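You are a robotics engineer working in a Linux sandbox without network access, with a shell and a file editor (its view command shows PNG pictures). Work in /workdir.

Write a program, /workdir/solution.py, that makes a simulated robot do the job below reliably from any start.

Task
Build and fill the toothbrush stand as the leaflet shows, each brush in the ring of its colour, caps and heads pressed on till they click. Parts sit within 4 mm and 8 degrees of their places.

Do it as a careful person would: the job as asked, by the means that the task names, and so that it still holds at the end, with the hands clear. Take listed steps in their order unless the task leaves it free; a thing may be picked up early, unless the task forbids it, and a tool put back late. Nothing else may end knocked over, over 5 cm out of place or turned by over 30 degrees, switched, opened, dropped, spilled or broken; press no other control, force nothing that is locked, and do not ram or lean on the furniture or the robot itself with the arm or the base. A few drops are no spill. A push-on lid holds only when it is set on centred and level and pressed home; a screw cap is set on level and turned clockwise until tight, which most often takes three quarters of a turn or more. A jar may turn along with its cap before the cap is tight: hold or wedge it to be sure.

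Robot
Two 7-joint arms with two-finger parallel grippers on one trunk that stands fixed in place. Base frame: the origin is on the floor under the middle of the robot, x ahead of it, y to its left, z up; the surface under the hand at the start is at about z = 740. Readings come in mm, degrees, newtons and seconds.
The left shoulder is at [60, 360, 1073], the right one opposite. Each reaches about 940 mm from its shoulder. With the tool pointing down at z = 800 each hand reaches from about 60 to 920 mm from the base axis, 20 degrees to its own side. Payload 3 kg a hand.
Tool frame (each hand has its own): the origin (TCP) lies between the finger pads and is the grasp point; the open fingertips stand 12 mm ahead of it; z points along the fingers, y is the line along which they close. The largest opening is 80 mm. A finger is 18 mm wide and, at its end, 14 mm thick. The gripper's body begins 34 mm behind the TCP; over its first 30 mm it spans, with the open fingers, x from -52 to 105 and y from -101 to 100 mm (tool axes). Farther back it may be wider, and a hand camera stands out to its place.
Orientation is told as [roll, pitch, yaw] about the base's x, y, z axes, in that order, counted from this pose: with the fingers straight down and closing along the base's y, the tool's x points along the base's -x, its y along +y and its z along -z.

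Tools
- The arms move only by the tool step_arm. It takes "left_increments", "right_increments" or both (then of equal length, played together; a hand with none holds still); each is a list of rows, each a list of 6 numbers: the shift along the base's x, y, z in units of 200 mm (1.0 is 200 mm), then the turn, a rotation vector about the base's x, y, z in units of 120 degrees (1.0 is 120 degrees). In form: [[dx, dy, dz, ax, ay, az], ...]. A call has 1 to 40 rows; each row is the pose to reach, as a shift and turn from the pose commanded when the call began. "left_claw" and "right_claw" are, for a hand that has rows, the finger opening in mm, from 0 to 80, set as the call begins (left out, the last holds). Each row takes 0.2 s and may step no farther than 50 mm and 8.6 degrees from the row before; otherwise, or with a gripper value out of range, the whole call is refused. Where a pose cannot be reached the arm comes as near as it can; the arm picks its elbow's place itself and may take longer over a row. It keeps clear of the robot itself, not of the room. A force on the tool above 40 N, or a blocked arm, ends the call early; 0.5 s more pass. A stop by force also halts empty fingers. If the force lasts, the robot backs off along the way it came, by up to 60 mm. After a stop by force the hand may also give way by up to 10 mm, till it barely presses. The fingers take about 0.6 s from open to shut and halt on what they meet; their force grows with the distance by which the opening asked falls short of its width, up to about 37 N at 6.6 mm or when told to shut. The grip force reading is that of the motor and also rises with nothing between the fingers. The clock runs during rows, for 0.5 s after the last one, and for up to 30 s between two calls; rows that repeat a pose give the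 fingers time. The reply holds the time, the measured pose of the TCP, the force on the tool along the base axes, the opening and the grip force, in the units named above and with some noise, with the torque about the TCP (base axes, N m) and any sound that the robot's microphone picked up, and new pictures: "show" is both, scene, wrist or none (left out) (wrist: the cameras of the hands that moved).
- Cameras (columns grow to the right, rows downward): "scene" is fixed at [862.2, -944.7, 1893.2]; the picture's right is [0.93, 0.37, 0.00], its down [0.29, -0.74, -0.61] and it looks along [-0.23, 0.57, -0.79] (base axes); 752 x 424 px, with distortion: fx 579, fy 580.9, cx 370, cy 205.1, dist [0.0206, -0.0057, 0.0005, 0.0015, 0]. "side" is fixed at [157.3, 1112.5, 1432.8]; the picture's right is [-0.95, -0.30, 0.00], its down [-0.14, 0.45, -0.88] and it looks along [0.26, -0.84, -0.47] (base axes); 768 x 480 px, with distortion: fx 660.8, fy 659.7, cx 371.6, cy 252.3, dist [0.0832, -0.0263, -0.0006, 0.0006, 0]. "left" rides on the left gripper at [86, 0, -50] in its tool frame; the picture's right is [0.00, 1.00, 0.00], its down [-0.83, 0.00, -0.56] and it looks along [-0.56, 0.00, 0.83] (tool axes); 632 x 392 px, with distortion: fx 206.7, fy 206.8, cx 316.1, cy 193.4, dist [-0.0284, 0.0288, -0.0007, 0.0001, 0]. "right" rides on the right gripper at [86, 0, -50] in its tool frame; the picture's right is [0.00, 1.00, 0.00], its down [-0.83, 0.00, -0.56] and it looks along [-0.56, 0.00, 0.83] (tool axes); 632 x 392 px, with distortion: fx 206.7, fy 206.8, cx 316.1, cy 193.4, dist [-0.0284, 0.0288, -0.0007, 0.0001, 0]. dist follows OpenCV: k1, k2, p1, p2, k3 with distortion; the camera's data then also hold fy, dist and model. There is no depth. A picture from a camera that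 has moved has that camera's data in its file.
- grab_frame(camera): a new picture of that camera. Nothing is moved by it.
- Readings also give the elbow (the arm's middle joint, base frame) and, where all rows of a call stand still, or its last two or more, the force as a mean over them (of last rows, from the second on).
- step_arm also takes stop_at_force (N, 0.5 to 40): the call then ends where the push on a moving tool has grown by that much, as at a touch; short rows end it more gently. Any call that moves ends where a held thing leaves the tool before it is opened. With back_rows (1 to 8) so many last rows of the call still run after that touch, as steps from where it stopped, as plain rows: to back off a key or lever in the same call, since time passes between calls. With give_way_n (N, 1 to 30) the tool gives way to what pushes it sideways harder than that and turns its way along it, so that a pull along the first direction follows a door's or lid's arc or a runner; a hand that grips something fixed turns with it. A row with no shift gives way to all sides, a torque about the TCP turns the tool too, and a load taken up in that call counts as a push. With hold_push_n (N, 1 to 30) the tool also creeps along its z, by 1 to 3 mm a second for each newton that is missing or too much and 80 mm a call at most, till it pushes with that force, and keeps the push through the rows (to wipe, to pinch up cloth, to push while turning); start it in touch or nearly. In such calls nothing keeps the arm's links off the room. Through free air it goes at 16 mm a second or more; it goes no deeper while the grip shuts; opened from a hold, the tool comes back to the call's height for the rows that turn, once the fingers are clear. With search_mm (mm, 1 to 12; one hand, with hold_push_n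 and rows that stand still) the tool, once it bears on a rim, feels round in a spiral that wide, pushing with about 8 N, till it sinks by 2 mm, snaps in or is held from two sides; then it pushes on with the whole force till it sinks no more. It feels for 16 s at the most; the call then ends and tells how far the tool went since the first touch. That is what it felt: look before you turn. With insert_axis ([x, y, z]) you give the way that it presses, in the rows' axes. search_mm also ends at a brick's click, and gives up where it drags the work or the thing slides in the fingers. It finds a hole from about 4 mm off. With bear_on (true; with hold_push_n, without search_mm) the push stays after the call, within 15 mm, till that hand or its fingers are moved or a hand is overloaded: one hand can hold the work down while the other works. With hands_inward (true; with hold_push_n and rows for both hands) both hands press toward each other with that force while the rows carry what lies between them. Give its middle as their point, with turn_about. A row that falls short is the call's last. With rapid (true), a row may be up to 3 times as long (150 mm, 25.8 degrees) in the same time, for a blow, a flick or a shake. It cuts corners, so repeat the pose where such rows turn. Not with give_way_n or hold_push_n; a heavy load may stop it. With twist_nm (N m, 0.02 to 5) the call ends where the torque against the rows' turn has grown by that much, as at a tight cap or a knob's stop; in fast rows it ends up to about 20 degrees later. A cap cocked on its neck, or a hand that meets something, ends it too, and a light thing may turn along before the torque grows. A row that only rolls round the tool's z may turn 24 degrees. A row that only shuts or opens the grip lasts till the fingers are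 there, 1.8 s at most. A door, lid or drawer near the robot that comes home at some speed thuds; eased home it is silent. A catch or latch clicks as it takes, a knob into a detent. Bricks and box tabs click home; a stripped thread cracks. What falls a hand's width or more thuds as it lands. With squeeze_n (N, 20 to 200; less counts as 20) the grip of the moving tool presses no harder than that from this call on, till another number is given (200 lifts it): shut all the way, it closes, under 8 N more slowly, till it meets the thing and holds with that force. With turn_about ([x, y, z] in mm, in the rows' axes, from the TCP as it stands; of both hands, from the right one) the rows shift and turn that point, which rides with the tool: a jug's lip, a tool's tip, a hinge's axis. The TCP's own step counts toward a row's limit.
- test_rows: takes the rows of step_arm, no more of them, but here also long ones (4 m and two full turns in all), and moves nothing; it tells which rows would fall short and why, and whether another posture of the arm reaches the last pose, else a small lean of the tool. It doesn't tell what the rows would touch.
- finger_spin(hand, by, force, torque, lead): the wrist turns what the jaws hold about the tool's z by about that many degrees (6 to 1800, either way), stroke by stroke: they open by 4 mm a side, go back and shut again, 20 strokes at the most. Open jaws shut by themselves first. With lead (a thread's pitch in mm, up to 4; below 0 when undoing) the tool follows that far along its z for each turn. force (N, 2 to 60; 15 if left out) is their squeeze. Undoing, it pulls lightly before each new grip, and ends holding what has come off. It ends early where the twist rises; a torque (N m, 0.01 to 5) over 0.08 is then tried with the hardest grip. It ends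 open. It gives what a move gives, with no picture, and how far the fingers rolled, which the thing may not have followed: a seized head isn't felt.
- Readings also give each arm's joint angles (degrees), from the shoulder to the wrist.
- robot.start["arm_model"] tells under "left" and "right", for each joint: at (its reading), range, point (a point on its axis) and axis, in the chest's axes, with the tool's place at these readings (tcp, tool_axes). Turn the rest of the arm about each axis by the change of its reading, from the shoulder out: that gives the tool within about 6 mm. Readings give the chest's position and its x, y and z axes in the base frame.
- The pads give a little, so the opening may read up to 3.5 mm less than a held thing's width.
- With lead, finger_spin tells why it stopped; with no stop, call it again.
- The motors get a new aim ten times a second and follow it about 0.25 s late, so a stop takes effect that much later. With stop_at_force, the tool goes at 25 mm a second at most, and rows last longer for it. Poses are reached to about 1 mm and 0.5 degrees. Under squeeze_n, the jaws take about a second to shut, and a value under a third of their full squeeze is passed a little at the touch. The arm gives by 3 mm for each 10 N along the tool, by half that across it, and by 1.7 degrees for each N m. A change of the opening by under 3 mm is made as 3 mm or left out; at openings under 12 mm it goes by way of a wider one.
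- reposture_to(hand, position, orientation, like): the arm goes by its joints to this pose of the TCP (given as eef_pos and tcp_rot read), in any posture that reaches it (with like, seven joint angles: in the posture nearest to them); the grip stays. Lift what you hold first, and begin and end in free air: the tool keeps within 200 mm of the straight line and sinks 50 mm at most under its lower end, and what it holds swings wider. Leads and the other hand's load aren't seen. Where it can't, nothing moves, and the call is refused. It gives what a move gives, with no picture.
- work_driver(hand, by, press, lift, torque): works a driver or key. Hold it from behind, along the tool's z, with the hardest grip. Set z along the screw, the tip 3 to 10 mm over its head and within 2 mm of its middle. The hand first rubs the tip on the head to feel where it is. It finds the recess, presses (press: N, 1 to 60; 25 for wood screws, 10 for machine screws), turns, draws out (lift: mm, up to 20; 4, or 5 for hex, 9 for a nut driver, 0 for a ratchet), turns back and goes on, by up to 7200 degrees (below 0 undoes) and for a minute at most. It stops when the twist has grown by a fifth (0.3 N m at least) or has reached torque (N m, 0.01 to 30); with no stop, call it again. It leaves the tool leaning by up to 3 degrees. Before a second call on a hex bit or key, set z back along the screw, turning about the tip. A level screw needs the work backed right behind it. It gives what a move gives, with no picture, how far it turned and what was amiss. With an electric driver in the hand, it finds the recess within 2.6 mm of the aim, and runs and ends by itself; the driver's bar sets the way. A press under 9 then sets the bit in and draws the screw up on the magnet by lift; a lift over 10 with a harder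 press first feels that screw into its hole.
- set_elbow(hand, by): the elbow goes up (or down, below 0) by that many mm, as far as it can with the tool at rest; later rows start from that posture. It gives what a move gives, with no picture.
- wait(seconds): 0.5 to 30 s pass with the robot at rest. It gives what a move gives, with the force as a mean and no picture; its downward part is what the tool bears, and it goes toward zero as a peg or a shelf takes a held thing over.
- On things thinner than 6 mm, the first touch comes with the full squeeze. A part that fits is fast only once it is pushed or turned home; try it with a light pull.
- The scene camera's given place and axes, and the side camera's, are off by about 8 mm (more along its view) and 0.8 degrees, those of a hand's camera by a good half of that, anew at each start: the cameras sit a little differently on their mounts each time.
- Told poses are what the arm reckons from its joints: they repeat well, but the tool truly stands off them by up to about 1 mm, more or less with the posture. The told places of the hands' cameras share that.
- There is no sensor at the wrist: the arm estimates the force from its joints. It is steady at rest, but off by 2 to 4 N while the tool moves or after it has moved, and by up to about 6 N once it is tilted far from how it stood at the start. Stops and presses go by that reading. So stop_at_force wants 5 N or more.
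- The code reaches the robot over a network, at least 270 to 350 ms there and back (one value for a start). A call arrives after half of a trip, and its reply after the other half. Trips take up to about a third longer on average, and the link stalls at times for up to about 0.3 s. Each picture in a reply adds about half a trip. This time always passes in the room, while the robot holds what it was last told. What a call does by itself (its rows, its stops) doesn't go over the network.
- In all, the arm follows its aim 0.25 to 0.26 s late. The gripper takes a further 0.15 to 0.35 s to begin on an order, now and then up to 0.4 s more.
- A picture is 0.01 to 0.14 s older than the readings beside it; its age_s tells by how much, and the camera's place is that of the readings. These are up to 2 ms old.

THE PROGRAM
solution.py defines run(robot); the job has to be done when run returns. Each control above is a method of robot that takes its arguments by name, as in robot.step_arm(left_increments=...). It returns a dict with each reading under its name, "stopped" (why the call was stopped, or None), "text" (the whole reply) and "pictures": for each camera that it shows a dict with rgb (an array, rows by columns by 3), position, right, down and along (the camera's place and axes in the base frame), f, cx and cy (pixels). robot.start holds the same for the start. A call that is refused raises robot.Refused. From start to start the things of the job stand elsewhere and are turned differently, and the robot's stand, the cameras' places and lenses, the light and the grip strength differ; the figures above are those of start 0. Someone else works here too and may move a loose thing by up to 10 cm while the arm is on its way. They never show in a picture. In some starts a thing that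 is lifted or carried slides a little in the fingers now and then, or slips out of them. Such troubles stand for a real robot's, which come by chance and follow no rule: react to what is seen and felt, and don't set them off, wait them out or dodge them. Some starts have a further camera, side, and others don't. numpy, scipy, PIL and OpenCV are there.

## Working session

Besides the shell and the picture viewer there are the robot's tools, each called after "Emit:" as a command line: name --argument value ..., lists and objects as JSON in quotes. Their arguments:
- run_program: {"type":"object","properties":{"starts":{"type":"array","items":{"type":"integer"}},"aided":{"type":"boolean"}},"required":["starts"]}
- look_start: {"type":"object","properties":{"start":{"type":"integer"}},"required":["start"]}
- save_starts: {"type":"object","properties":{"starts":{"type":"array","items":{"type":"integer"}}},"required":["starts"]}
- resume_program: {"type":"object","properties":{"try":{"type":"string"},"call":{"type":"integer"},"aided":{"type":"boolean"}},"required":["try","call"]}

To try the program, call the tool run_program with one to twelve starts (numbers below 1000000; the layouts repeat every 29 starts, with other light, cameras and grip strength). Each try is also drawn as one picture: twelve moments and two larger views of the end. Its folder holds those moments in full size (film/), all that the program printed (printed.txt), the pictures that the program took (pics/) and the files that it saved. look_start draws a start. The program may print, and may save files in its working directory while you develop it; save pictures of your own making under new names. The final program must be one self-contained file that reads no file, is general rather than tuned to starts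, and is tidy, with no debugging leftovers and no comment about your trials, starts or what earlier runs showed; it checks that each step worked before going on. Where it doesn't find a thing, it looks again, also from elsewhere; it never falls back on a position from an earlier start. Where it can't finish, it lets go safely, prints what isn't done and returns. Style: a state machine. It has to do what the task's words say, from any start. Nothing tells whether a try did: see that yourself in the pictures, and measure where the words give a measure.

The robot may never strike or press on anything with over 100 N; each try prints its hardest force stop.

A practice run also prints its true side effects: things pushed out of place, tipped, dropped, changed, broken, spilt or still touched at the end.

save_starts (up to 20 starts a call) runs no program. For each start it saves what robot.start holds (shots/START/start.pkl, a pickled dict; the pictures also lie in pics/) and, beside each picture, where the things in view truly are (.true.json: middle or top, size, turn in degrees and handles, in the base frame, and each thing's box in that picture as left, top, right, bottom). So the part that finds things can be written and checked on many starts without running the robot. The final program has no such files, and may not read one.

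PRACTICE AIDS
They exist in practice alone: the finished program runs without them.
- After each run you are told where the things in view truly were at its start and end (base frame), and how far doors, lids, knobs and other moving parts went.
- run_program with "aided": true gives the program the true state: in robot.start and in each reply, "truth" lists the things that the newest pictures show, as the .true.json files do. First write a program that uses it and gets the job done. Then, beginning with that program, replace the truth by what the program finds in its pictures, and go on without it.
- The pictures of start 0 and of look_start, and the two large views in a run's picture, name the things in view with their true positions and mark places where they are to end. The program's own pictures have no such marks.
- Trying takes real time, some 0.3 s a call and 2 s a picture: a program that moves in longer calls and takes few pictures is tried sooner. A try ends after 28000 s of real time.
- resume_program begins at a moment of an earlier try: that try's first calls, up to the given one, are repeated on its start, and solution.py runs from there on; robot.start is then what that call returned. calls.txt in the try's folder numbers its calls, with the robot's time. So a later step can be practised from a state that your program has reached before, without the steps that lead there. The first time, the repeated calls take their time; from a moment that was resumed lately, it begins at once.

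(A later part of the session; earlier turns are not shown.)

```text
truly, at the start (base frame, mm): bamboo base middle [724.0, 8.0, 753.0], turned 80.0 degrees; side board middle [581.0, 301.0, 784.0], turned -77.0 degrees; rinsing cup middle [569.0, -76.0, 775.0], turned -25.0 degrees; side board middle [594.0, 242.0, 784.0], turned -77.0 degrees; rinsing cup middle [512.0, 84.0, 775.0], turned 176.0 degrees; brush shelf middle [768.0, 352.0, 762.0], turned -84.0 degrees; pink brush handle middle [800.0, -370.0, 810.0], turned -106.0 degrees; green brush handle middle [828.0, -273.0, 810.0], turned -106.0 degrees; blue brush handle middle [786.0, -418.0, 810.0], turned -106.0 degrees; orange brush handle middle [814.0, -322.0, 810.0], turned -106.0 degrees; toothpaste dispenser middle [601.0, -215.0, 789.0], turned -40.0 degrees; sand timer middle [703.0, -173.0, 774.0], turned 101.0 degrees; pin cap middle [486.0, 277.0, 747.0], turned -17.0 degrees; pin cap middle [496.0, 144.0, 747.0], turned 74.0 degrees; pink brush head middle [766.0, -308.0, 778.0], turned -106.0 degrees; green brush head middle [738.0, -404.0, 778.0], turned -106.0 degrees
truly, at the end (base frame, mm): bamboo base middle [724.0, 8.0, 753.0], turned 80.0 degrees; side board middle [581.0, 301.0, 784.0], turned -77.0 degrees; rinsing cup middle [570.0, -76.0, 775.0], turned -25.0 degrees; side board middle [594.0, 243.0, 784.0], turned -77.0 degrees; rinsing cup middle [514.0, 77.0, 775.0], turned 177.0 degrees; brush shelf middle [768.0, 352.0, 762.0], turned -84.0 degrees; pink brush handle middle [800.0, -370.0, 810.0], turned -106.0 degrees; green brush handle middle [828.0, -273.0, 810.0], turned -106.0 degrees; blue brush handle middle [786.0, -418.0, 810.0], turned -106.0 degrees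; orange brush handle middle [814.0, -322.0, 810.0], turned -106.0 degrees; toothpaste dispenser middle [601.0, -215.0, 789.0], turned -40.0 degrees; sand timer middle [703.0, -173.0, 774.0], turned 101.0 degrees; pin cap middle [486.0, 277.0, 747.0], turned -13.0 degrees; pin cap middle [496.0, 144.0, 747.0], turned 74.0 degrees; pink brush head middle [766.0, -308.0, 778.0], turned -106.0 degrees; green brush head middle [738.0, -404.0, 778.0], turned -106.0 degrees
7 
at r [ 703. -173.  802.] err [-0.8  0.2  0.3] [ 0.1 -0.2  0.3] F [-0.2, 1.7, 2.4] w 45.0 0.0 t 166.6 {'stop_at_force': 10}
go r [ 703. -173.  802.] err [-0.9  0.   0.1] [ 0.1 -0.2  0.2] F [-0.5, 1.6, 2.6] w 22.7 28.5 t 169.1 
go r [ 703. -173. 1000.] err [-0.7  0.4  0.5] [ 0.1 -0.2  0.3] F [-0.3, 0.8, -0.2] w 22.6 29.0 t 171.2 
go r [ 601.5  -60.  1000. ] err [-0.7  0.3  0.3] [ 0.1 -0.2  0.3] F [-0.1, 0.5, 1.7] w 22.6 28.9 t 173.0 
go r [ 703. -173. 1000.] err [-0.6 -0.5  0.3] [ 0.1 -0.2  0.2] F [-1.2, 1.6, 0.9] w 22.6 29.4 t 174.9 
go r [ 703. -173.  827.] err [-0.5 -0.2 -0.6] [ 0.1 -0.2  0.3] F [0.1, 0.3, 0.1] w 22.6 28.8 t 176.8 
go r [ 703. -173.  800.] err [-0.6  0.1  2.1] [ 0.1 -0.2  0.3] F [-0.6, -0.6, 2.0] w 22.6 29.2 t 180.0 {'stop_at_force': 6}
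     {'stopped': "stopped in row 7 (right hand): the force on the tool changed by as much as was asked; the commanded pose now lies on the row's line, as far along as the tool got"}
go r [ 702.4 -172.9  802.1] err [0. 0. 0.] [ 0.1 -0.2  0.2] F [-0.5, -0.5, 1.6] w 44.6 0.0 t 182.1 
go r [ 703. -173.  980.] err [ 0.6 -0.2 -0.7] [ 0.1 -0.2  0.3] F [0.9, 0.0, 2.2] w 44.6 0.0 t 184.5 
pre r [ 601. -215.  980.] err [ 1.1  0.4 -0.2] [ 0.1 -0.2  0.3] F [0.1, 0.2, 2.1] w 49.6 0.0 t 186.8 
go r [ 601. -215.  878.] err [ 0.2 -0.2  0.5] [ 0.1 -0.2  0.2] F [0.3, -1.4, 0.6] w 49.6 0.1 t 189.2 
at r [ 601. -215.  828.] err [ 0.1 -0.5  0.2] [ 0.1 -0.2  0.3] F [0.1, 0.7, 1.1] w 49.6 0.1 t 192.1 {'stop_at_force': 10}
go r [ 601. -215.  828.] err [-0.1 -0.7 -0.2] [ 0.1 -0.2  0.3] F [0.4, 1.0, 1.8] w 29.9 28.6 t 194.8 
go r [ 601. -215. 1000.] err [-0.3  0.2 -0.1] [ 0.1 -0.2  0.3] F [0.2, 0.7, 0.3] w 29.9 28.8 t 196.6 
go r [ 550.5  -60.  1000. ] err [-0.1 -0.1 -0.1] [ 0.1 -0.2  0.3] F [1.2, 0.4, 2.0] w 29.9 29.0 t 198.7 
go r [ 601. -215. 1000.] err [ 0.7  0.3 -0.4] [ 0.1 -0.2  0.3] F [0.4, 0.5, 1.0] w 29.9 28.9 t 201.3 
go r [ 601. -215.  853.] err [ 0.2  0.3 -0.3] [ 0.1 -0.2  0.3] F [-0.1, -0.1, -0.1] w 29.9 29.3 t 203.2 
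go r [ 601. -215.  826.] err [0.4 1.  1.9] [ 0.1 -0.2  0.3] F [-0.3, 0.1, 1.4] w 29.9 29.3 t 206.3 {'stop_at_force': 6}
     {'stopped': "stopped in row 7 (right hand): the force on the tool changed by as much as was asked; the commanded pose now lies on the row's line, as far along as the tool got"}
go r [ 601.4 -214.   827.9] err [-0.5 -1.  -0.3] [ 0.1 -0.2  0.3] F [0.8, 0.1, 1.8] w 49.9 0.0 t 208.4 
go r [ 601. -215.  980.] err [ 0.3 -2.  -0.6] [ 0.1 -0.2  0.3] F [0.2, 1.8, 2.1] w 49.9 0.0 t 210.8

start 108: the program ran to its end; ended at 315 s after 154 calls; force stops 0; side effects: none; picture: runs/008_start108/film.png
truly, at the start (base frame, mm): bamboo base middle [638.0, 72.0, 753.0], turned -95.0 degrees; side board middle [567.0, 385.0, 784.0], turned -90.0 degrees; rinsing cup middle [577.0, 528.0, 775.0], turned -84.0 degrees; side board middle [567.0, 325.0, 784.0], turned -90.0 degrees; rinsing cup middle [465.0, 146.0, 775.0], turned -61.0 degrees; brush shelf middle [721.0, 396.0, 762.0], turned -90.0 degrees; pink brush handle middle [659.0, -247.0, 810.0], turned -98.0 degrees; green brush handle middle [672.0, -148.0, 810.0], turned -98.0 degrees; blue brush handle middle [652.0, -296.0, 810.0], turned -98.0 degrees; orange brush handle middle [665.0, -197.0, 810.0], turned -98.0 degrees; toothpaste dispenser middle [494.0, 43.0, 789.0], turned 166.0 degrees; sand timer middle [511.0, -171.0, 774.0], turned 83.0 degrees; pin cap middle [775.0, 166.0, 747.0], turned -104.0 degrees; pin cap middle [460.0, 333.0, 747.0], turned 81.0 degrees; pink brush head middle [616.0, -191.0, 778.0], turned -98.0 degrees; green brush head middle [602.0, -290.0, 778.0], turned -98.0 degrees
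truly, at the end (base frame, mm): bamboo base middle [638.0, 72.0, 753.0], turned -95.0 degrees; side board middle [568.0, 385.0, 784.0], turned -90.0 degrees; rinsing cup middle [577.0, 528.0, 775.0], turned -82.0 degrees; side board middle [568.0, 325.0, 784.0], turned -90.0 degrees; rinsing cup middle [465.0, 146.0, 775.0], turned -61.0 degrees; brush shelf middle [721.0, 395.0, 762.0], turned -90.0 degrees; pink brush handle middle [659.0, -247.0, 810.0], turned -95.0 degrees; green brush handle middle [673.0, -148.0, 810.0], turned -97.0 degrees; blue brush handle middle [652.0, -295.0, 810.0], turned -97.0 degrees; orange brush handle middle [665.0, -197.0, 810.0], turned -99.0 degrees; toothpaste dispenser middle [495.0, 43.0, 789.0], turned 166.0 degrees; sand timer middle [511.0, -171.0, 774.0], turned 83.0 degrees; pin cap middle [775.0, 166.0, 747.0], turned -104.0 degrees; pin cap middle [459.0, 332.0, 747.0], turned 81.0 degrees; pink brush head middle [616.0, -190.0, 778.0], turned -98.0 degrees; green brush head middle [602.0, -290.0, 778.0], turned -98.0 degrees
 w 40.0 0.1 t 273.6 {'stop_at_force': 10}
go r [ 659. -247.  844.] err [-0.5 -0.2  1. ] [-0.2   0.03 -0.  ] F [-1.1, 1.7, -1.8] w 25.2 33.3 t 275.9 
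go r [ 659. -247. 1000.] err [-0.1 -0.8  0.9] [-0.2   0.03 -0.1 ] F [-1.0, 2.0, -4.2] w 25.2 33.3 t 278.0 
go r [ 579.5  -60.  1000. ] err [-0.4 -0.5  1.2] [-0.2   0.03 -0.1 ] F [-3.0, 1.4, -3.1] w 25.2 32.8 t 280.0 
go r [ 659. -247. 1000.] err [-0.2 -0.3  0.8] [-0.2   0.03 -0.1 ] F [-3.8, 0.8, -3.1] w 25.2 33.1 t 282.8 
go r [ 659. -247.  869.] err [-0.9  0.4  0. ] [-0.2   0.03 -0.  ] F [-1.9, 0.4, -3.2] w 25.0 32.4 t 284.5 
go r [ 659. -247.  842.] err [-0.1  0.1  3.8] [-0.2   0.03 -0.  ] F [-3.5, 0.1, -2.6] w 25.0 33.2 t 287.5 {'stop_at_force': 6}
     {'stopped': "stopped in row 7 (right hand): the force on the tool changed by as much as was asked; the commanded pose now lies on the row's line, as far along as the tool got"}
go r [ 658.9 -246.9  845.8] err [-0.1  0.   0. ] [-0.2   0.03 -0.  ] F [-3.8, 0.2, -2.5] w 40.0 0.0 t 289.5 
go r [ 659. -247.  980.] err [-0.6  0.2 -0.5] [-0.21 -0.07 -0.1 ] F [-1.2, 0.8, -2.8] w 40.0 0.1 t 291.0 
pre r [ 652. -296.  980.] err [ 0.1  0.6 -0.5] [-0.1   0.01 -0.1 ] F [-1.6, 0.9, -2.3] w 40.0 0.1 t 292.2 
go r [ 652. -296.  894.] err [ 0.  -0.3 -0.4] [-0.2   0.03 -0.1 ] F [-1.8, 2.2, -2.7] w 40.0 0.1 t 294.4 
at r [ 652. -296.  844.] err [ 0.1 -0.9  0. ] [-0.2   0.03 -0.  ] F [-1.4, 2.5, -1.0] w 40.0 0.2 t 297.2 {'stop_at_force': 10}
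go r [ 652. -296.  844.] err [ 0.  -0.8  0.1] [-0.2   0.03 -0.  ] F [-1.2, 2.6, -0.7] w 25.2 33.4 t 299.6 
go r [ 652. -296. 1000.] err [-0.5 -0.8  0. ] [-0.2   0.03 -0.1 ] F [-0.3, 1.8, -2.7] w 25.2 32.8 t 301.4 
go r [ 576.  -60. 1000.] err [-0.2 -0.7 -0.2] [0.01 0.1  0.3 ] F [-2.5, 1.6, -4.6] w 25.2 32.6 t 303.6 
go r [ 652. -296. 1000.] err [ 0.8 -0.2 -0.1] [-0.09  0.11  0.2 ] F [-3.3, 1.5, -3.3] w 25.0 32.7 t 306.6 
go r [ 652. -296.  869.] err [ 0.4  0.1 -0.5] [-0.1   0.01  0.3 ] F [-0.5, 1.4, -1.8] w 25.0 33.2 t 308.2 
go r [ 652. -296.  842.] err [ 0.9 -0.1  2.2] [-0.09  0.11  0.3 ] F [-1.9, 0.9, -0.4] w 25.0 33.5 t 311.2 {'stop_at_force': 6}
     {'stopped': "stopped in row 7 (right hand): the force on the tool changed by as much as was asked; the commanded pose now lies on the row's line, as far along as the tool got"}
go r [ 652.9 -296.1  844.2] err [-0.8  0.3  0.1] [-0.1   0.01  0.3 ] F [-2.6, 1.1, -2.3] w 40.0 0.0 t 313.2 
go r [ 652. -296.  980.] err [-1.2 -0.1 -0.3] [-0.09  0.11  0.3 ] F [-1.3, 1.1, -2.1] w 40.0 0.0 t 314.9

start 109: the program crashed; ended at 85 s after 40 calls; force stops 0; side effects: none; picture: runs/008_start109/film.png
truly, at the start (base frame, mm): bamboo base middle [418.0, -14.0, 753.0], turned -90.0 degrees; side board middle [428.0, 384.0, 784.0], turned -85.0 degrees; rinsing cup middle [342.0, 182.0, 775.0], turned 111.0 degrees; side board middle [434.0, 324.0, 784.0], turned -85.0 degrees; rinsing cup middle [280.0, 311.0, 775.0], turned -139.0 degrees; brush shelf middle [579.0, 404.0, 762.0], turned -63.0 degrees; pink brush handle middle [614.0, -252.0, 810.0], turned -71.0 degrees; green brush handle middle [581.0, -158.0, 810.0], turned -71.0 degrees; blue brush handle middle [630.0, -299.0, 810.0],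 turned -71.0 degrees; orange brush handle middle [597.0, -205.0, 810.0], turned -71.0 degrees; toothpaste dispenser middle [357.0, -280.0, 789.0], turned 97.0 degrees; sand timer middle [562.0, -38.0, 774.0], turned 51.0 degrees; pin cap middle [535.0, 168.0, 747.0], turned -123.0 degrees; pin cap middle [257.0, 379.0, 747.0], turned 148.0 degrees; pink brush head middle [550.0, -222.0, 778.0], turned -71.0 degrees; green brush head middle [583.0, -316.0, 778.0], turned -71.0 degrees
truly, at the end (base frame, mm): bamboo base middle [418.0, -14.0, 753.0], turned -90.0 degrees; side board middle [429.0, 384.0, 784.0], turned -85.0 degrees; rinsing cup middle [342.0, 182.0, 775.0], turned 111.0 degrees; side board middle [434.0, 324.0, 784.0], turned -85.0 degrees; rinsing cup middle [280.0, 311.0, 775.0], turned -139.0 degrees; brush shelf middle [580.0, 404.0, 762.0], turned -63.0 degrees; pink brush handle middle [614.0, -252.0, 810.0], turned -71.0 degrees; green brush handle middle [581.0, -158.0, 810.0], turned -71.0 degrees; blue brush handle middle [630.0, -299.0, 810.0], turned -71.0 degrees; orange brush handle middle [597.0, -205.0, 810.0], turned -71.0 degrees; toothpaste dispenser middle [357.0, -280.0, 789.0], turned 97.0 degrees; sand timer middle [562.0, -38.0, 774.0], turned 51.0 degrees; pin cap middle [535.0, 168.0, 747.0], turned -123.0 degrees; pin cap middle [257.0, 379.0, 747.0], turned 148.0 degrees; pink brush head middle [550.0, -222.0, 778.0], turned -71.0 degrees; green brush head middle [583.0, -316.0, 778.0], turned -71.0 degrees
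ch, approached as far as the arm can': "row 1 (row 1: the arm would meet the robot's body; short by 38.0 mm and 0.0 degrees)"}
go l [294.3 380.  979. ] err [0. 0. 0.] [-0.   0.1 -0. ] F [1.6, 0.3, 1.4] w 0.0 34.2 t 80.2 
go l [ 257.  379. 1000.] err [ 37.3   1.  -21. ] [-0.   0.1 -0. ] F [1.4, 0.4, 1.3] w 0.0 33.9 t 81.3 
     {'left hand out of reach, approached as far as the arm can': "row 1 (row 1: the arm would meet the robot's body; short by 43.0 mm and 0.0 degrees)"}
EVENT lost pin cap t: 81.3
left_eef_pos: [294.3, 380.0, 979.0]
left_tcp_rot: [0.1, -0.1, 1.2]
left_wrist_force: [1.4, 0.4, 1.3]
left_moment: [-0.05, 0.07, -0.04]
left_width: 0.0
left_grasp_force: 33.9
left_joint angles: [44.4, -85.5, -55.3, 173.7, -55.2, 89.1, 40.4]
left_elbow: [-115.2, 625.9, 1145.1]
left hand out of reach, approached as far as the arm can: row 1 (row 1: the arm would meet the robot's body; short by 43.0 mm and 0.0 degrees)
right_eef_pos: [400.1, -519.8, 1049.8]
right_tcp_rot: [0.0, 0.1, 0.0]
right_wrist_force: [-1.7, -2.1, -0.8]
right_moment: [0.16, -0.23, 0.13]
right_width: 80.1
right_grasp_force: 0.0
right_joint angles: [-9.2, -30.2, -15.3, 150.7, -8.9, 59.0, -17.9]
right_elbow: [-31.9, -367.1, 1386.0]
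left joints allow a turn about the tool's z of: [0.0, -80.0]
chest position: [0.0, 0.2, 1073.1]
chest axes: [[1.0, 0.0, 0.0], [0.0, 1.0, 0.0], [0.0, 0.0, 1.0]]
Traceback (most recent call last):
  File "solution.py", line 43, in run
    try: job(x,robot)
         ~~~^^^^^^^^^
  File "solution.py", line 81, in job
    print('EVENT lost',t['name'],r['text']); robot.wait(seconds=2); r=x.snap('scene','lost'); x.snap(h,'lost'); print('   ->',[q for q in r['truth'] if q['name']==t['name']])
                                                                      ~~~~~~^^^^^^^^^^^^^^^^
  File "solution.py", line 35, in snap
    r=s.r.grab_frame(camera=c); s.keep(tag,c,r['pictures'][c]); return r
                                ~~~~~~^^^^^^^^^^^^^^^^^^^^^^^^
  File "solution.py", line 33, in keep
    s.D.append(dict(tag=tag,hand=h,pic=pic,pos=r[h+'_eef_pos'],rot=r[h+'_tcp_rot'],q=r[h+'_joint angles'],w=r[h+'_width'],all={k:v for k,v in r.items() if k not in('pictures','text')}))
                                               ~^^^^^^^^^^^^^^
KeyError: 'scene_eef_pos'

start 110: the program ran to its end; ended at 323 s after 154 calls; force stops 0; side effects: none; picture: runs/008_start110/film.png
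truly, at the start (base frame, mm): bamboo base middle [551.0, 21.0, 753.0], turned -70.0 degrees; side board middle [655.0, 302.0, 784.0], turned -110.0 degrees; rinsing cup middle [541.0, 328.0, 775.0], turned -164.0 degrees; side board middle [635.0, 245.0, 784.0], turned -110.0 degrees; rinsing cup middle [436.0, 367.0, 775.0], turned 21.0 degrees; brush shelf middle [775.0, 346.0, 762.0], turned -76.0 degrees; pink brush handle middle [732.0, -333.0, 810.0], turned -91.0 degrees; green brush handle middle [734.0, -233.0, 810.0], turned -91.0 degrees; blue brush handle middle [731.0, -383.0, 810.0], turned -91.0 degrees; orange brush handle middle [733.0, -283.0, 810.0], turned -91.0 degrees; toothpaste dispenser middle [611.0, -376.0, 789.0], turned -86.0 degrees; sand timer middle [423.0, -189.0, 774.0], turned -146.0 degrees; pin cap middle [715.0, 61.0, 747.0], turned -48.0 degrees; pin cap middle [491.0, 230.0, 747.0], turned 61.0 degrees; pink brush head middle [683.0, -282.0, 778.0], turned -91.0 degrees; green brush head middle [681.0, -382.0, 778.0], turned -91.0 degrees
truly, at the end (base frame, mm): bamboo base middle [551.0, 21.0, 753.0], turned -70.0 degrees; side board middle [655.0, 302.0, 784.0], turned -110.0 degrees; rinsing cup middle [541.0, 328.0, 775.0], turned -164.0 degrees; side board middle [635.0, 244.0, 784.0], turned -110.0 degrees; rinsing cup middle [436.0, 366.0, 775.0], turned 21.0 degrees; brush shelf middle [775.0, 346.0, 762.0], turned -76.0 degrees; pink brush handle middle [733.0, -332.0, 810.0], turned -91.0 degrees; green brush handle middle [734.0, -234.0, 810.0], turned -91.0 degrees; blue brush handle middle [732.0, -383.0, 810.0], turned -91.0 degrees; orange brush handle middle [734.0, -283.0, 810.0], turned -91.0 degrees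; toothpaste dispenser middle [611.0, -376.0, 789.0], turned -86.0 degrees; sand timer middle [423.0, -190.0, 774.0], turned -146.0 degrees; pin cap middle [715.0, 61.0, 747.0], turned -48.0 degrees; pin cap middle [492.0, 230.0, 747.0], turned 61.0 degrees; pink brush head middle [683.0, -282.0, 778.0], turned -91.0 degrees; green brush head middle [681.0, -382.0, 778.0], turned -91.0 degrees
1] F [2.1, -2.1, 1.4] w 40.0 0.0 t 270.7 
go r [ 732. -333.  980.] err [-0.7  0.2  0.3] [ 0.   0.  -0.1] F [1.0, -0.2, 0.2] w 40.0 0.0 t 272.3 
pre r [ 611. -376.  980.] err [-0.1  1.2 -0.8] [-0.1 -0.1 -0.1] F [0.4, -1.1, 1.1] w 50.1 0.0 t 274.5 
go r [ 611. -376.  878.] err [-0.4  0.2  1. ] [-0.1 -0.2 -0.1] F [0.4, -1.4, 1.0] w 50.1 0.0 t 276.9 
at r [ 611. -376.  828.] err [-0.5 -0.6  0. ] [-0.1 -0.2 -0.1] F [1.0, 0.1, 0.9] w 50.1 0.1 t 280.4 {'stop_at_force': 10}
go r [ 611. -376.  828.] err [-0.3 -0.3  0. ] [-0.1 -0.2 -0.1] F [1.6, -1.2, 0.7] w 29.8 42.2 t 283.1 
go r [ 611. -376. 1000.] err [-0.1  0.5 -0.1] [-0.1 -0.2 -0.1] F [2.2, 1.2, -1.0] w 29.8 42.0 t 285.0 
go r [ 555.5  -60.  1000. ] err [-0.2  0.8 -0.3] [-0.  -0.1 -0.1] F [0.3, -1.2, 0.0] w 29.8 42.1 t 287.8 
go r [ 611. -376. 1000.] err [-0.4 -0.2 -0.4] [-0.1 -0.1 -0.1] F [2.3, 1.7, -0.1] w 29.8 42.2 t 290.5 
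go r [ 611. -376.  853.] err [-0.2  0.2 -0.3] [-0.1 -0.2 -0.1] F [1.2, -0.5, 0.6] w 29.8 42.6 t 292.4 
go r [ 611. -376.  826.] err [-0.2  0.3  2. ] [-0.  -0.2 -0.1] F [-0.4, -0.6, 4.2] w 29.8 43.1 t 295.1 {'stop_at_force': 6}
go r [ 611. -376.  826.] err [-0.1  0.4  2. ] [-0.1 -0.2 -0.1] F [0.9, -0.7, 0.0] w 49.8 0.1 t 297.6 
go r [ 611. -376.  980.] err [-0.8  0.6 -0.1] [-0.1 -0.2 -0.1] F [0.8, -1.5, -0.2] w 49.8 0.1 t 299.2 
pre r [ 731. -383.  980.] err [-0.3 -0.4 -0.5] [-0.09  0.4   0.  ] F [1.2, 0.2, 1.7] w 39.8 0.0 t 300.6 
go r [ 731. -383.  894.] err [-0.7  0.2  1.3] [-0.1  0.1  0. ] F [-1.0, -1.0, 0.4] w 39.8 0.1 t 302.1 
at r [ 731. -383.  844.] err [-0.1 -0.2 -0.4] [-0.1  0.2  0. ] F [-0.2, -0.9, 1.3] w 39.8 0.1 t 304.9 {'stop_at_force': 10}
go r [ 731. -383.  844.] err [-0.1 -0.2 -0.2] [-0.1  0.1  0. ] F [-0.1, -0.7, 1.5] w 25.1 42.5 t 307.4 
go r [ 731. -383. 1000.] err [-0.8  0.   0. ] [-0.1  0.1  0. ] F [0.8, -3.1, -0.2] w 25.1 41.9 t 309.2 
go r [ 615.5  -60.  1000. ] err [-0.6  0.  -0.2] [ 0.3 -0.1  0.3] F [-1.1, -0.7, -0.3] w 25.1 41.7 t 312.0 
go r [ 731. -383. 1000.] err [-0.3  0.1 -0.2] [-0.  -0.1 -0. ] F [-0.2, 0.1, -0.4] w 25.1 42.3 t 314.9 
go r [ 731. -383.  869.] err [-0.1  0.5 -0.4] [-0.  -0.2  0. ] F [2.2, -1.8, 1.8] w 25.1 42.0 t 316.5 
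go r [ 731. -383.  842.] err [-0.3  0.1  1.7] [-0.  -0.1 -0. ] F [1.5, -1.4, 4.3] w 25.1 41.9 t 319.3 {'stop_at_force': 6}
go r [ 731. -383.  842.] err [-0.1  0.  -0.1] [-0.  -0.2  0. ] F [0.3, -0.8, 0.7] w 40.0 0.1 t 321.2 
go r [ 731. -383.  980.] err [-0.4  0.   0.4] [-0.  -0.2  0.1] F [0.0, -1.9, 0.0] w 40.0 0.0 t 322.8

start 111: the program ran to its end; ended at 232 s after 118 calls; force stops 1, the hardest at 40 N; side effects: none; picture: runs/008_start111/film.png
truly, at the start (base frame, mm): bamboo base middle [630.0, -47.0, 753.0], turned 2.0 degrees; side board middle [595.0, 187.0, 784.0], turned -87.0 degrees; rinsing cup middle [505.0, 251.0, 775.0], turned 50.0 degrees; side board middle [598.0, 127.0, 784.0], turned -87.0 degrees; rinsing cup middle [645.0, 335.0, 775.0], turned 115.0 degrees; brush shelf middle [768.0, 284.0, 762.0], turned -90.0 degrees; pink brush handle middle [679.0, -301.0, 810.0], turned -102.0 degrees; green brush handle middle [699.0, -203.0, 810.0], turned -102.0 degrees; blue brush handle middle [669.0, -350.0, 810.0], turned -102.0 degrees; orange brush handle middle [689.0, -252.0, 810.0], turned -102.0 degrees; toothpaste dispenser middle [772.0, -171.0, 789.0], turned -2.0 degrees; sand timer middle [775.0, -278.0, 774.0], turned 116.0 degrees; pin cap middle [925.0, 289.0, 747.0], turned 106.0 degrees; pin cap middle [739.0, 79.0, 747.0], turned -1.0 degrees; pink brush head middle [640.0, -242.0, 778.0], turned -102.0 degrees; green brush head middle [620.0, -340.0, 778.0], turned -102.0 degrees
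truly, at the end (base frame, mm): bamboo base middle [630.0, -47.0, 753.0], turned 2.0 degrees; side board middle [596.0, 186.0, 784.0], turned -87.0 degrees; rinsing cup middle [504.0, 251.0, 775.0], turned 50.0 degrees; side board middle [598.0, 126.0, 784.0], turned -87.0 degrees; rinsing cup middle [645.0, 335.0, 775.0], turned 115.0 degrees; brush shelf middle [768.0, 284.0, 762.0], turned -90.0 degrees; pink brush handle middle [679.0, -301.0, 810.0], turned -102.0 degrees; green brush handle middle [699.0, -203.0, 810.0], turned -102.0 degrees; blue brush handle middle [669.0, -348.0, 810.0], turned -102.0 degrees; orange brush handle middle [689.0, -252.0, 810.0], turned -102.0 degrees; toothpaste dispenser middle [772.0, -171.0, 789.0], turned -2.0 degrees; sand timer middle [775.0, -278.0, 774.0], turned 116.0 degrees; pin cap middle [925.0, 289.0, 747.0], turned 106.0 degrees; pin cap middle [739.0, 78.0, 747.0], turned 0.0 degrees; pink brush head middle [640.0, -242.0, 778.0], turned -102.0 degrees; green brush head middle [620.0, -340.0, 778.0], turned -102.0 degrees
 
at r [ 679. -301.  844.] err [-0.2  0.1 -0.1] [-0.1   0.02 -0.  ] F [-0.2, 0.5, 1.7] w 40.0 0.1 t 192.2 {'stop_at_force': 10}
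go r [ 679. -301.  844.] err [-0.2  0.1  0.1] [0. 0. 0.] F [-0.2, 0.5, 1.7] w 25.0 39.1 t 194.5 
go r [ 679. -301. 1000.] err [-0.7  0.1 -0.1] [-0.1   0.02 -0.  ] F [-1.0, 0.7, 0.1] w 25.0 39.0 t 196.3 
go r [ 589.5  -60.  1000. ] err [0.4 0.1 0.1] [0.04 0.2  0.  ] F [-1.1, -0.4, 0.0] w 25.0 38.8 t 198.5 
go r [ 679. -301. 1000.] err [ 0.3 -0.1 -0.5] [0.04 0.2  0.  ] F [-0.6, 1.1, 0.0] w 25.0 39.1 t 200.9 
go r [ 679. -301.  869.] err [-0.2  0.1 -0.1] [0.04 0.2  0.  ] F [0.1, 0.5, -0.5] w 25.0 38.7 t 202.5 
go r [ 679. -301.  842.] err [-0.1 -0.1  2. ] [0.04 0.2  0.  ] F [-0.2, 1.0, 1.1] w 25.0 39.2 t 205.6 {'stop_at_force': 6}
     {'stopped': "stopped in row 7 (right hand): the force on the tool changed by as much as was asked; the commanded pose now lies on the row's line, as far along as the tool got"}
go r [ 678.9 -301.1  844. ] err [0. 0. 0.] [0.04 0.2  0.  ] F [-0.4, 1.3, 0.4] w 40.0 0.0 t 207.6 
go r [ 679. -301.  980.] err [-0.2  0.4 -0.8] [-0.06  0.22  0.  ] F [-0.6, -0.1, 0.8] w 40.0 0.0 t 209.2 
pre r [ 669. -350.  980.] err [ 0.2  0.6 -0.4] [ 0.14  0.17 -0.  ] F [0.3, 0.9, 0.2] w 40.0 0.2 t 210.4 
go r [ 669. -350.  894.] err [0.8 0.1 0.9] [0.04 0.2  0.  ] F [-0.8, -0.2, 2.0] w 40.0 0.1 t 211.8 
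at r [ 669. -350.  844.] err [0.6 0.1 0. ] [0.04 0.2  0.  ] F [0.9, 0.5, 1.6] w 40.0 0.0 t 214.6 {'stop_at_force': 10}
go r [ 669. -350.  844.] err [0.6 0.1 0.1] [0.04 0.2  0.  ] F [1.0, 0.4, 1.8] w 25.0 39.3 t 216.9 
go r [ 669. -350. 1000.] err [-0.1  0.1  0.1] [0.04 0.2  0.  ] F [0.6, -0.1, -1.0] w 25.0 39.3 t 218.8 
go r [ 584.5  -60.  1000. ] err [ 0.2  0.4 -0.1] [0.04 0.2  0.  ] F [0.3, 0.3, 0.1] w 25.0 38.9 t 221.3 
go r [ 669. -350. 1000.] err [ 0.3 -0.4 -0.4] [-0.06  0.22  0.  ] F [1.1, 1.4, -0.2] w 25.0 38.9 t 223.9 
go r [ 669. -350.  869.] err [ 0.  -0.2 -0.6] [0.04 0.2  0.  ] F [-0.4, 0.6, -0.2] w 25.0 39.2 t 225.5 
go r [ 669. -350.  842.] err [ 0.7 -0.1  2.1] [0.04 0.2  0.  ] F [0.7, 1.3, 2.0] w 25.0 39.3 t 228.3 {'stop_at_force': 6}
     {'stopped': 'stopped in row 7 (right hand): the force on the tool passed its limit at 40 N (the readings are from after the stop); the commanded pose is now the measured one'}
go r [ 669.7 -350.1  844.1] err [0.1 0.  0.1] [0.04 0.2  0.  ] F [0.8, 1.4, 1.0] w 40.0 0.0 t 230.2 
go r [ 669. -350.  980.] err [-0.1  0.2  0.5] [0.04 0.2  0.  ] F [-1.0, 0.7, -0.7] w 40.0 0.0 t 231.8
```

```bash
cd /workdir; grep -h "^TEST" runs/008_start100/printed.txt | cut -c1-1200; for s in runs/008_start1??; do echo == $s $(grep -c "^at " $s/printed.txt); grep "EVENT\|passed its limit\|heard" $s/printed.txt | cut -c1-250; done
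```

```text
TEST {'stopped': None, 'text': 'left hand would fall short: row 2, 3 (row 2: the arm is stretched; short by 396.0 mm and 0.0 degrees; another posture of the arm reaches the last pose)', 'left hand would fall short': 'row 2, 3 (row 2: the arm is stretched; short by 396.0 mm and 0.0 degrees; another posture of the arm reaches the last pose)', 'truth': [{'name': 'bamboo base', 'centre': [675.0, -23.0, 753.0], 'size': [280.0, 144.0, 27.0], 'yaw': 178.0, 'tilt': 0, 'foot_top_z': [740.0, 767.0]}, {'name': 'side board', 'centre': [606.0, 294.0, 784.0], 'size': [10.0, 44.0, 78.0], 'yaw': -114.0, 'tilt': 0, 'foot_top_z': [745.0, 823.0]}, {'name': 'rinsing cup', 'centre': [634.0, 508.0, 775.0], 'size': [54.0, 54.0, 70.0], 'yaw': 4.0, 'tilt': 0, 'foot_top_z': [740.0, 810.0]}, {'name': 'side board', 'centre': [581.0, 239.0, 784.0], 'size': [10.0, 44.0, 78.0], 'yaw': -114.0, 'tilt': 0, 'foot_top_z': [745.0, 823.0]}, {'name': 'rinsing cup', 'centre': [604.0, 409.0, 775.0], 'size': [54.0, 54.0, 70.0], 'yaw': -96.0, 'tilt': 0, 'foot_top_z': [740.0, 810.0]}, {'name': 'brush shelf', 'centre': [780.0, 292.0, 762.0], 'size': [272.0, 44.0, 10.0], 'yaw': -96.0, 'tilt': 0, 'foot_top_z': [757.0, 767.0]}, 
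== runs/008_start100 12
EVENT at rinsing cup [634. 508. 775.] {'name': 'rinsing cup', 'centre': [677.0, 587.0, 775.0], 'size': [54.0, 54.0, 70.0], 'yaw': 4.0, 'tilt': 0, 'foot_top_z': [740.0, 810.0]} None
EVENT at pin cap [606. 135. 747.] {'name': 'pin cap', 'centre': [606.0, 135.0, 747.0], 'size': [20.0, 20.0, 14.0], 'yaw': -11.0, 'tilt': 0, 'foot_top_z': [740.0, 754.0]} stopped in row 2 (left hand): the force on the tool changed by as much as was as
== runs/008_start101 13
EVENT at rinsing cup [ 353. -109.  775.] {'name': 'rinsing cup', 'centre': [318.0, -161.0, 775.0], 'size': [54.0, 54.0, 70.0], 'yaw': -111.0, 'tilt': 0, 'foot_top_z': [740.0, 810.0]} None
== runs/008_start102 9
== runs/008_start103 1
EVENT lost brush shelf t: 29.9
    print('EVENT lost',t['name'],r['text']); robot.wait(seconds=2); r=x.snap('scene','lost'); x.snap(h,'lost'); print('   ->',[q for q in r['truth'] if q['name']==t['name']])
== runs/008_start104 8
EVENT at pin cap [455. 285. 747.] {'name': 'pin cap', 'centre': [442.0, 220.0, 747.0], 'size': [20.0, 20.0, 14.0], 'yaw': 22.0, 'tilt': 0, 'foot_top_z': [740.0, 754.0]} None
== runs/008_start105 13
== runs/008_start106 13
     {'stopped': 'stopped in row 2 (left hand): the force on the tool passed its limit at 57 N (the readings are from after the stop); the commanded pose is now the measured one'}
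EVENT at pin cap [608. 352. 747.] {'name': 'pin cap', 'centre': [608.0, 352.0, 747.0], 'size': [20.0, 20.0, 14.0], 'yaw': 18.0, 'tilt': 0, 'foot_top_z': [740.0, 754.0]} stopped in row 2 (left hand): the force on the tool passed its limit at 57 N (the
EVENT at pin cap [508. 205. 747.] {'name': 'pin cap', 'centre': [508.0, 205.0, 747.0], 'size': [20.0, 20.0, 14.0], 'yaw': -49.0, 'tilt': 0, 'foot_top_z': [740.0, 754.0]} stopped in row 2 (left hand): the force on the tool changed by as much as was as
== runs/008_start107 8
EVENT at pin cap [496. 144. 747.] {'name': 'pin cap', 'centre': [496.0, 144.0, 747.0], 'size': [20.0, 20.0, 14.0], 'yaw': 74.0, 'tilt': 0, 'foot_top_z': [740.0, 754.0]} stopped in row 2 (left hand): the force on the tool changed by as much as was ask
EVENT moved before rinsing cup [512.  84. 775.] {'name': 'rinsing cup', 'centre': [513.0, 77.0, 775.0], 'size': [54.0, 54.0, 70.0], 'yaw': 177.0, 'tilt': 0, 'foot_top_z': [740.0, 810.0]}
== runs/008_start108 12
== runs/008_start109 3
EVENT lost pin cap t: 81.3
    print('EVENT lost',t['name'],r['text']); robot.wait(seconds=2); r=x.snap('scene','lost'); x.snap(h,'lost'); print('   ->',[q for q in r['truth'] if q['name']==t['name']])
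== runs/008_start110 12
== runs/008_start111 9
     {'stopped': 'stopped in row 7 (right hand): the force on the tool passed its limit at 40 N (the readings are from after the stop); the commanded pose is now the measured one'}
```

```bash
cd /workdir; ls; ls w runs shots | head -120; cat w/geo.py; cat w/exp_head.py
```

```text
pics
runs
shots
solution.py
start0
w
runs:
003_start0
005_start8
006_start8
007_start8
008_start100
008_start101
008_start102
008_start103
008_start104
008_start105
008_start106
008_start107
008_start108
008_start109
008_start110
008_start111

shots:
0
1
10
11
12
123
13
14
15
16
17
18
19
2
20
21
22
23
24
25
26
27
28
29
3
36
4
44
5
53
58
6
65
7
73
8
82
9
94

w:
a.png
b.png
ba0.py
ba1.py
c.png
c8.pkl
d.png
exp_head.py
geo.py
lay.py
m0.png
m12.png
m18.png
m24.png
m6.png
mk.py
mont.py
ov0.py
p2.py
p3.py
prof.py
x8.pkl
import pickle, json, glob, numpy as np, cv2
def load(s): return pickle.load(open(f'/workdir/shots/{s}/start.pkl','rb'))
def K(p): return np.array([[p['f'],0,p['cx']],[0,p.get('fy',p['f']),p['cy']],[0,0,1.]])
def Rc(p): return np.array([p['right'],p['down'],p['along']],float)
def proj(p,X):
    X=np.asarray(X,float); c=(X-np.array(p['position']))@Rc(p).T
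    x=c[...,0]/c[...,2]; y=c[...,1]/c[...,2]; k1,k2,p1,p2,k3=p['dist']; r2=x*x+y*y
    d=1+k1*r2+k2*r2*r2+k3*r2**3
    xd=x*d+2*p1*x*y+p2*(r2+2*x*x); yd=y*d+p1*(r2+2*y*y)+2*p2*x*y
    return np.stack([p['f']*xd+p['cx'],p.get('fy',p['f'])*yd+p['cy']],-1)
def ray(p,uv):
    uv=np.asarray(uv,float).reshape(-1,1,2)
    n=cv2.undistortPointsIter(uv,K(p),np.array(p['dist'],float),None,None,(3,50,1e-9)).reshape(-1,2)
    d=np.c_[n,np.ones(len(n))]@Rc(p); return d/np.linalg.norm(d,axis=1,keepdims=True)
def onz(p,uv,z):
    d=ray(p,uv); o=np.array(p['position']); return o+d*((z-o[2])/d[:,2:3])
def tri(obs):
    A=np.zeros((3,3));b=np.zeros(3)
    for p,uv in obs:
        d=ray(p,uv)[0]; M=np.eye(3)-np.outer(d,d); A+=M; b+=M@np.array(p['position'])
    return np.linalg.solve(A,b)
def plane_view(p,o,ex,ey,w,h,res):
    u=(np.arange(int(w/res))+.5)*res; v=(np.arange(int(h/res))+.5)*res
    X=np.array(o)+u[None,:,None]*np.array(ex)+v[:,None,None]*np.array(ey)
    m=proj(p,X).astype(np.float32)
    return cv2.remap(p['rgb'],m[...,0],m[...,1],cv2.INTER_CUBIC)
def save(n,rgb): cv2.imwrite(n,rgb[:,:,::-1])
def truth(s):
    T={}
    for f in glob.glob(f'/workdir/shots/{s}/pics/*.true.json'):
        for t in json.load(open(f))['things']:
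            T[(t['name'],tuple(t['centre']))]=t
    return list(T.values())
import numpy as np, cv2, pickle, time
from scipy.spatial.transform import Rotation as Rot
R0=np.diag([-1.,1,-1])
def rpy(r,p,y): return Rot.from_euler('xyz',[r,p,y],degrees=True).as_matrix()@R0
def Rz(a): return Rot.from_euler('z',a,degrees=True).as_matrix()
CAMP=np.array([86.,0,-50]); 
class X:
    def __init__(s,robot):
        s.r=robot; s.last=robot.start; s.n=0; s.D=[]
        s.cmd={h:s.meas(h) for h in('left','right')}
    def meas(s,h): return np.array(s.last[h+'_eef_pos'],float), rpy(*s.last[h+'_tcp_rot'])
    def go(s,h,p=None,R=None,claw=None,step=45,show='none',hold=0,tag=None,full=False,**kw):
        p0,Ra=s.cmd[h]; p=p0 if p is None else np.array(p,float); R=Ra if R is None else R
        rv=Rot.from_matrix(R@Ra.T).as_rotvec(degrees=True); d=p-p0
        n=int(max(1,np.ceil(np.linalg.norm(d)/step),np.ceil(np.linalg.norm(rv)/8.4)))
        rows=[list(np.r_[d*k/n/200,rv*k/n/120]) for k in range(1,n+1)]
        rows+=[rows[-1]]*hold
        a={h+'_increments':[[float(v) for v in r] for r in rows]}
        if claw is not None: a[h+'_claw']=claw
        if tag and show=='none': show='wrist'
        s.last=r=s.r.step_arm(show=show,**a,**kw)
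        s.cmd[h]=(p,R)
        m=s.meas(h); e=Rot.from_matrix(m[1]@R.T).as_rotvec(degrees=True)
        print(tag or 'go',h[0],np.round(p,1),'err',np.round(m[0]-p,2),np.round(e,2),'F',r[h+'_wrist_force'],'w',r[h+'_width'],r[h+'_grasp_force'],'t',r['t'],kw or '')
        ex={k:v for k,v in r.items() if not k.startswith(('left_','right_','chest')) and k not in('t','text','truth','pictures') and v is not None and 'joints allow' not in k and k!='stops so far' and not k.startswith('stopped in')}
        if ex: print('    ',ex)
        if full: print(r['text'])
        if r['stopped'] or np.linalg.norm(m[0]-p)>2.5 or np.linalg.norm(e)>1.2 or 'hold_push_n' in kw: s.cmd[h]=(m[0],R if np.linalg.norm(e)<1 else m[1])
        if tag: s.keep(tag,h,r['pictures'][h])
        return r
    def keep(s,tag,h,pic):
        r=s.last
        s.D.append(dict(tag=tag,hand=h,pic=pic,pos=r[h+'_eef_pos'],rot=r[h+'_tcp_rot'],q=r[h+'_joint angles'],w=r[h+'_width'],all={k:v for k,v in r.items() if k not in('pictures','text')}))
    def snap(s,c,tag):
        r=s.r.grab_frame(camera=c); s.keep(tag,c,r['pictures'][c]); return r
    def dump(s): pickle.dump(s.D,open('D.pkl','wb'))
    def view(x,h,c,dist,yaw,pitch,tag,roll=0):
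        R=Rz(yaw)@rpy(roll,pitch,0)
        al=R@np.array([-0.56,0,0.828])
        return x.go(h,np.array(c,float)-al*dist-R@CAMP,R,hold=1,tag=tag)
```

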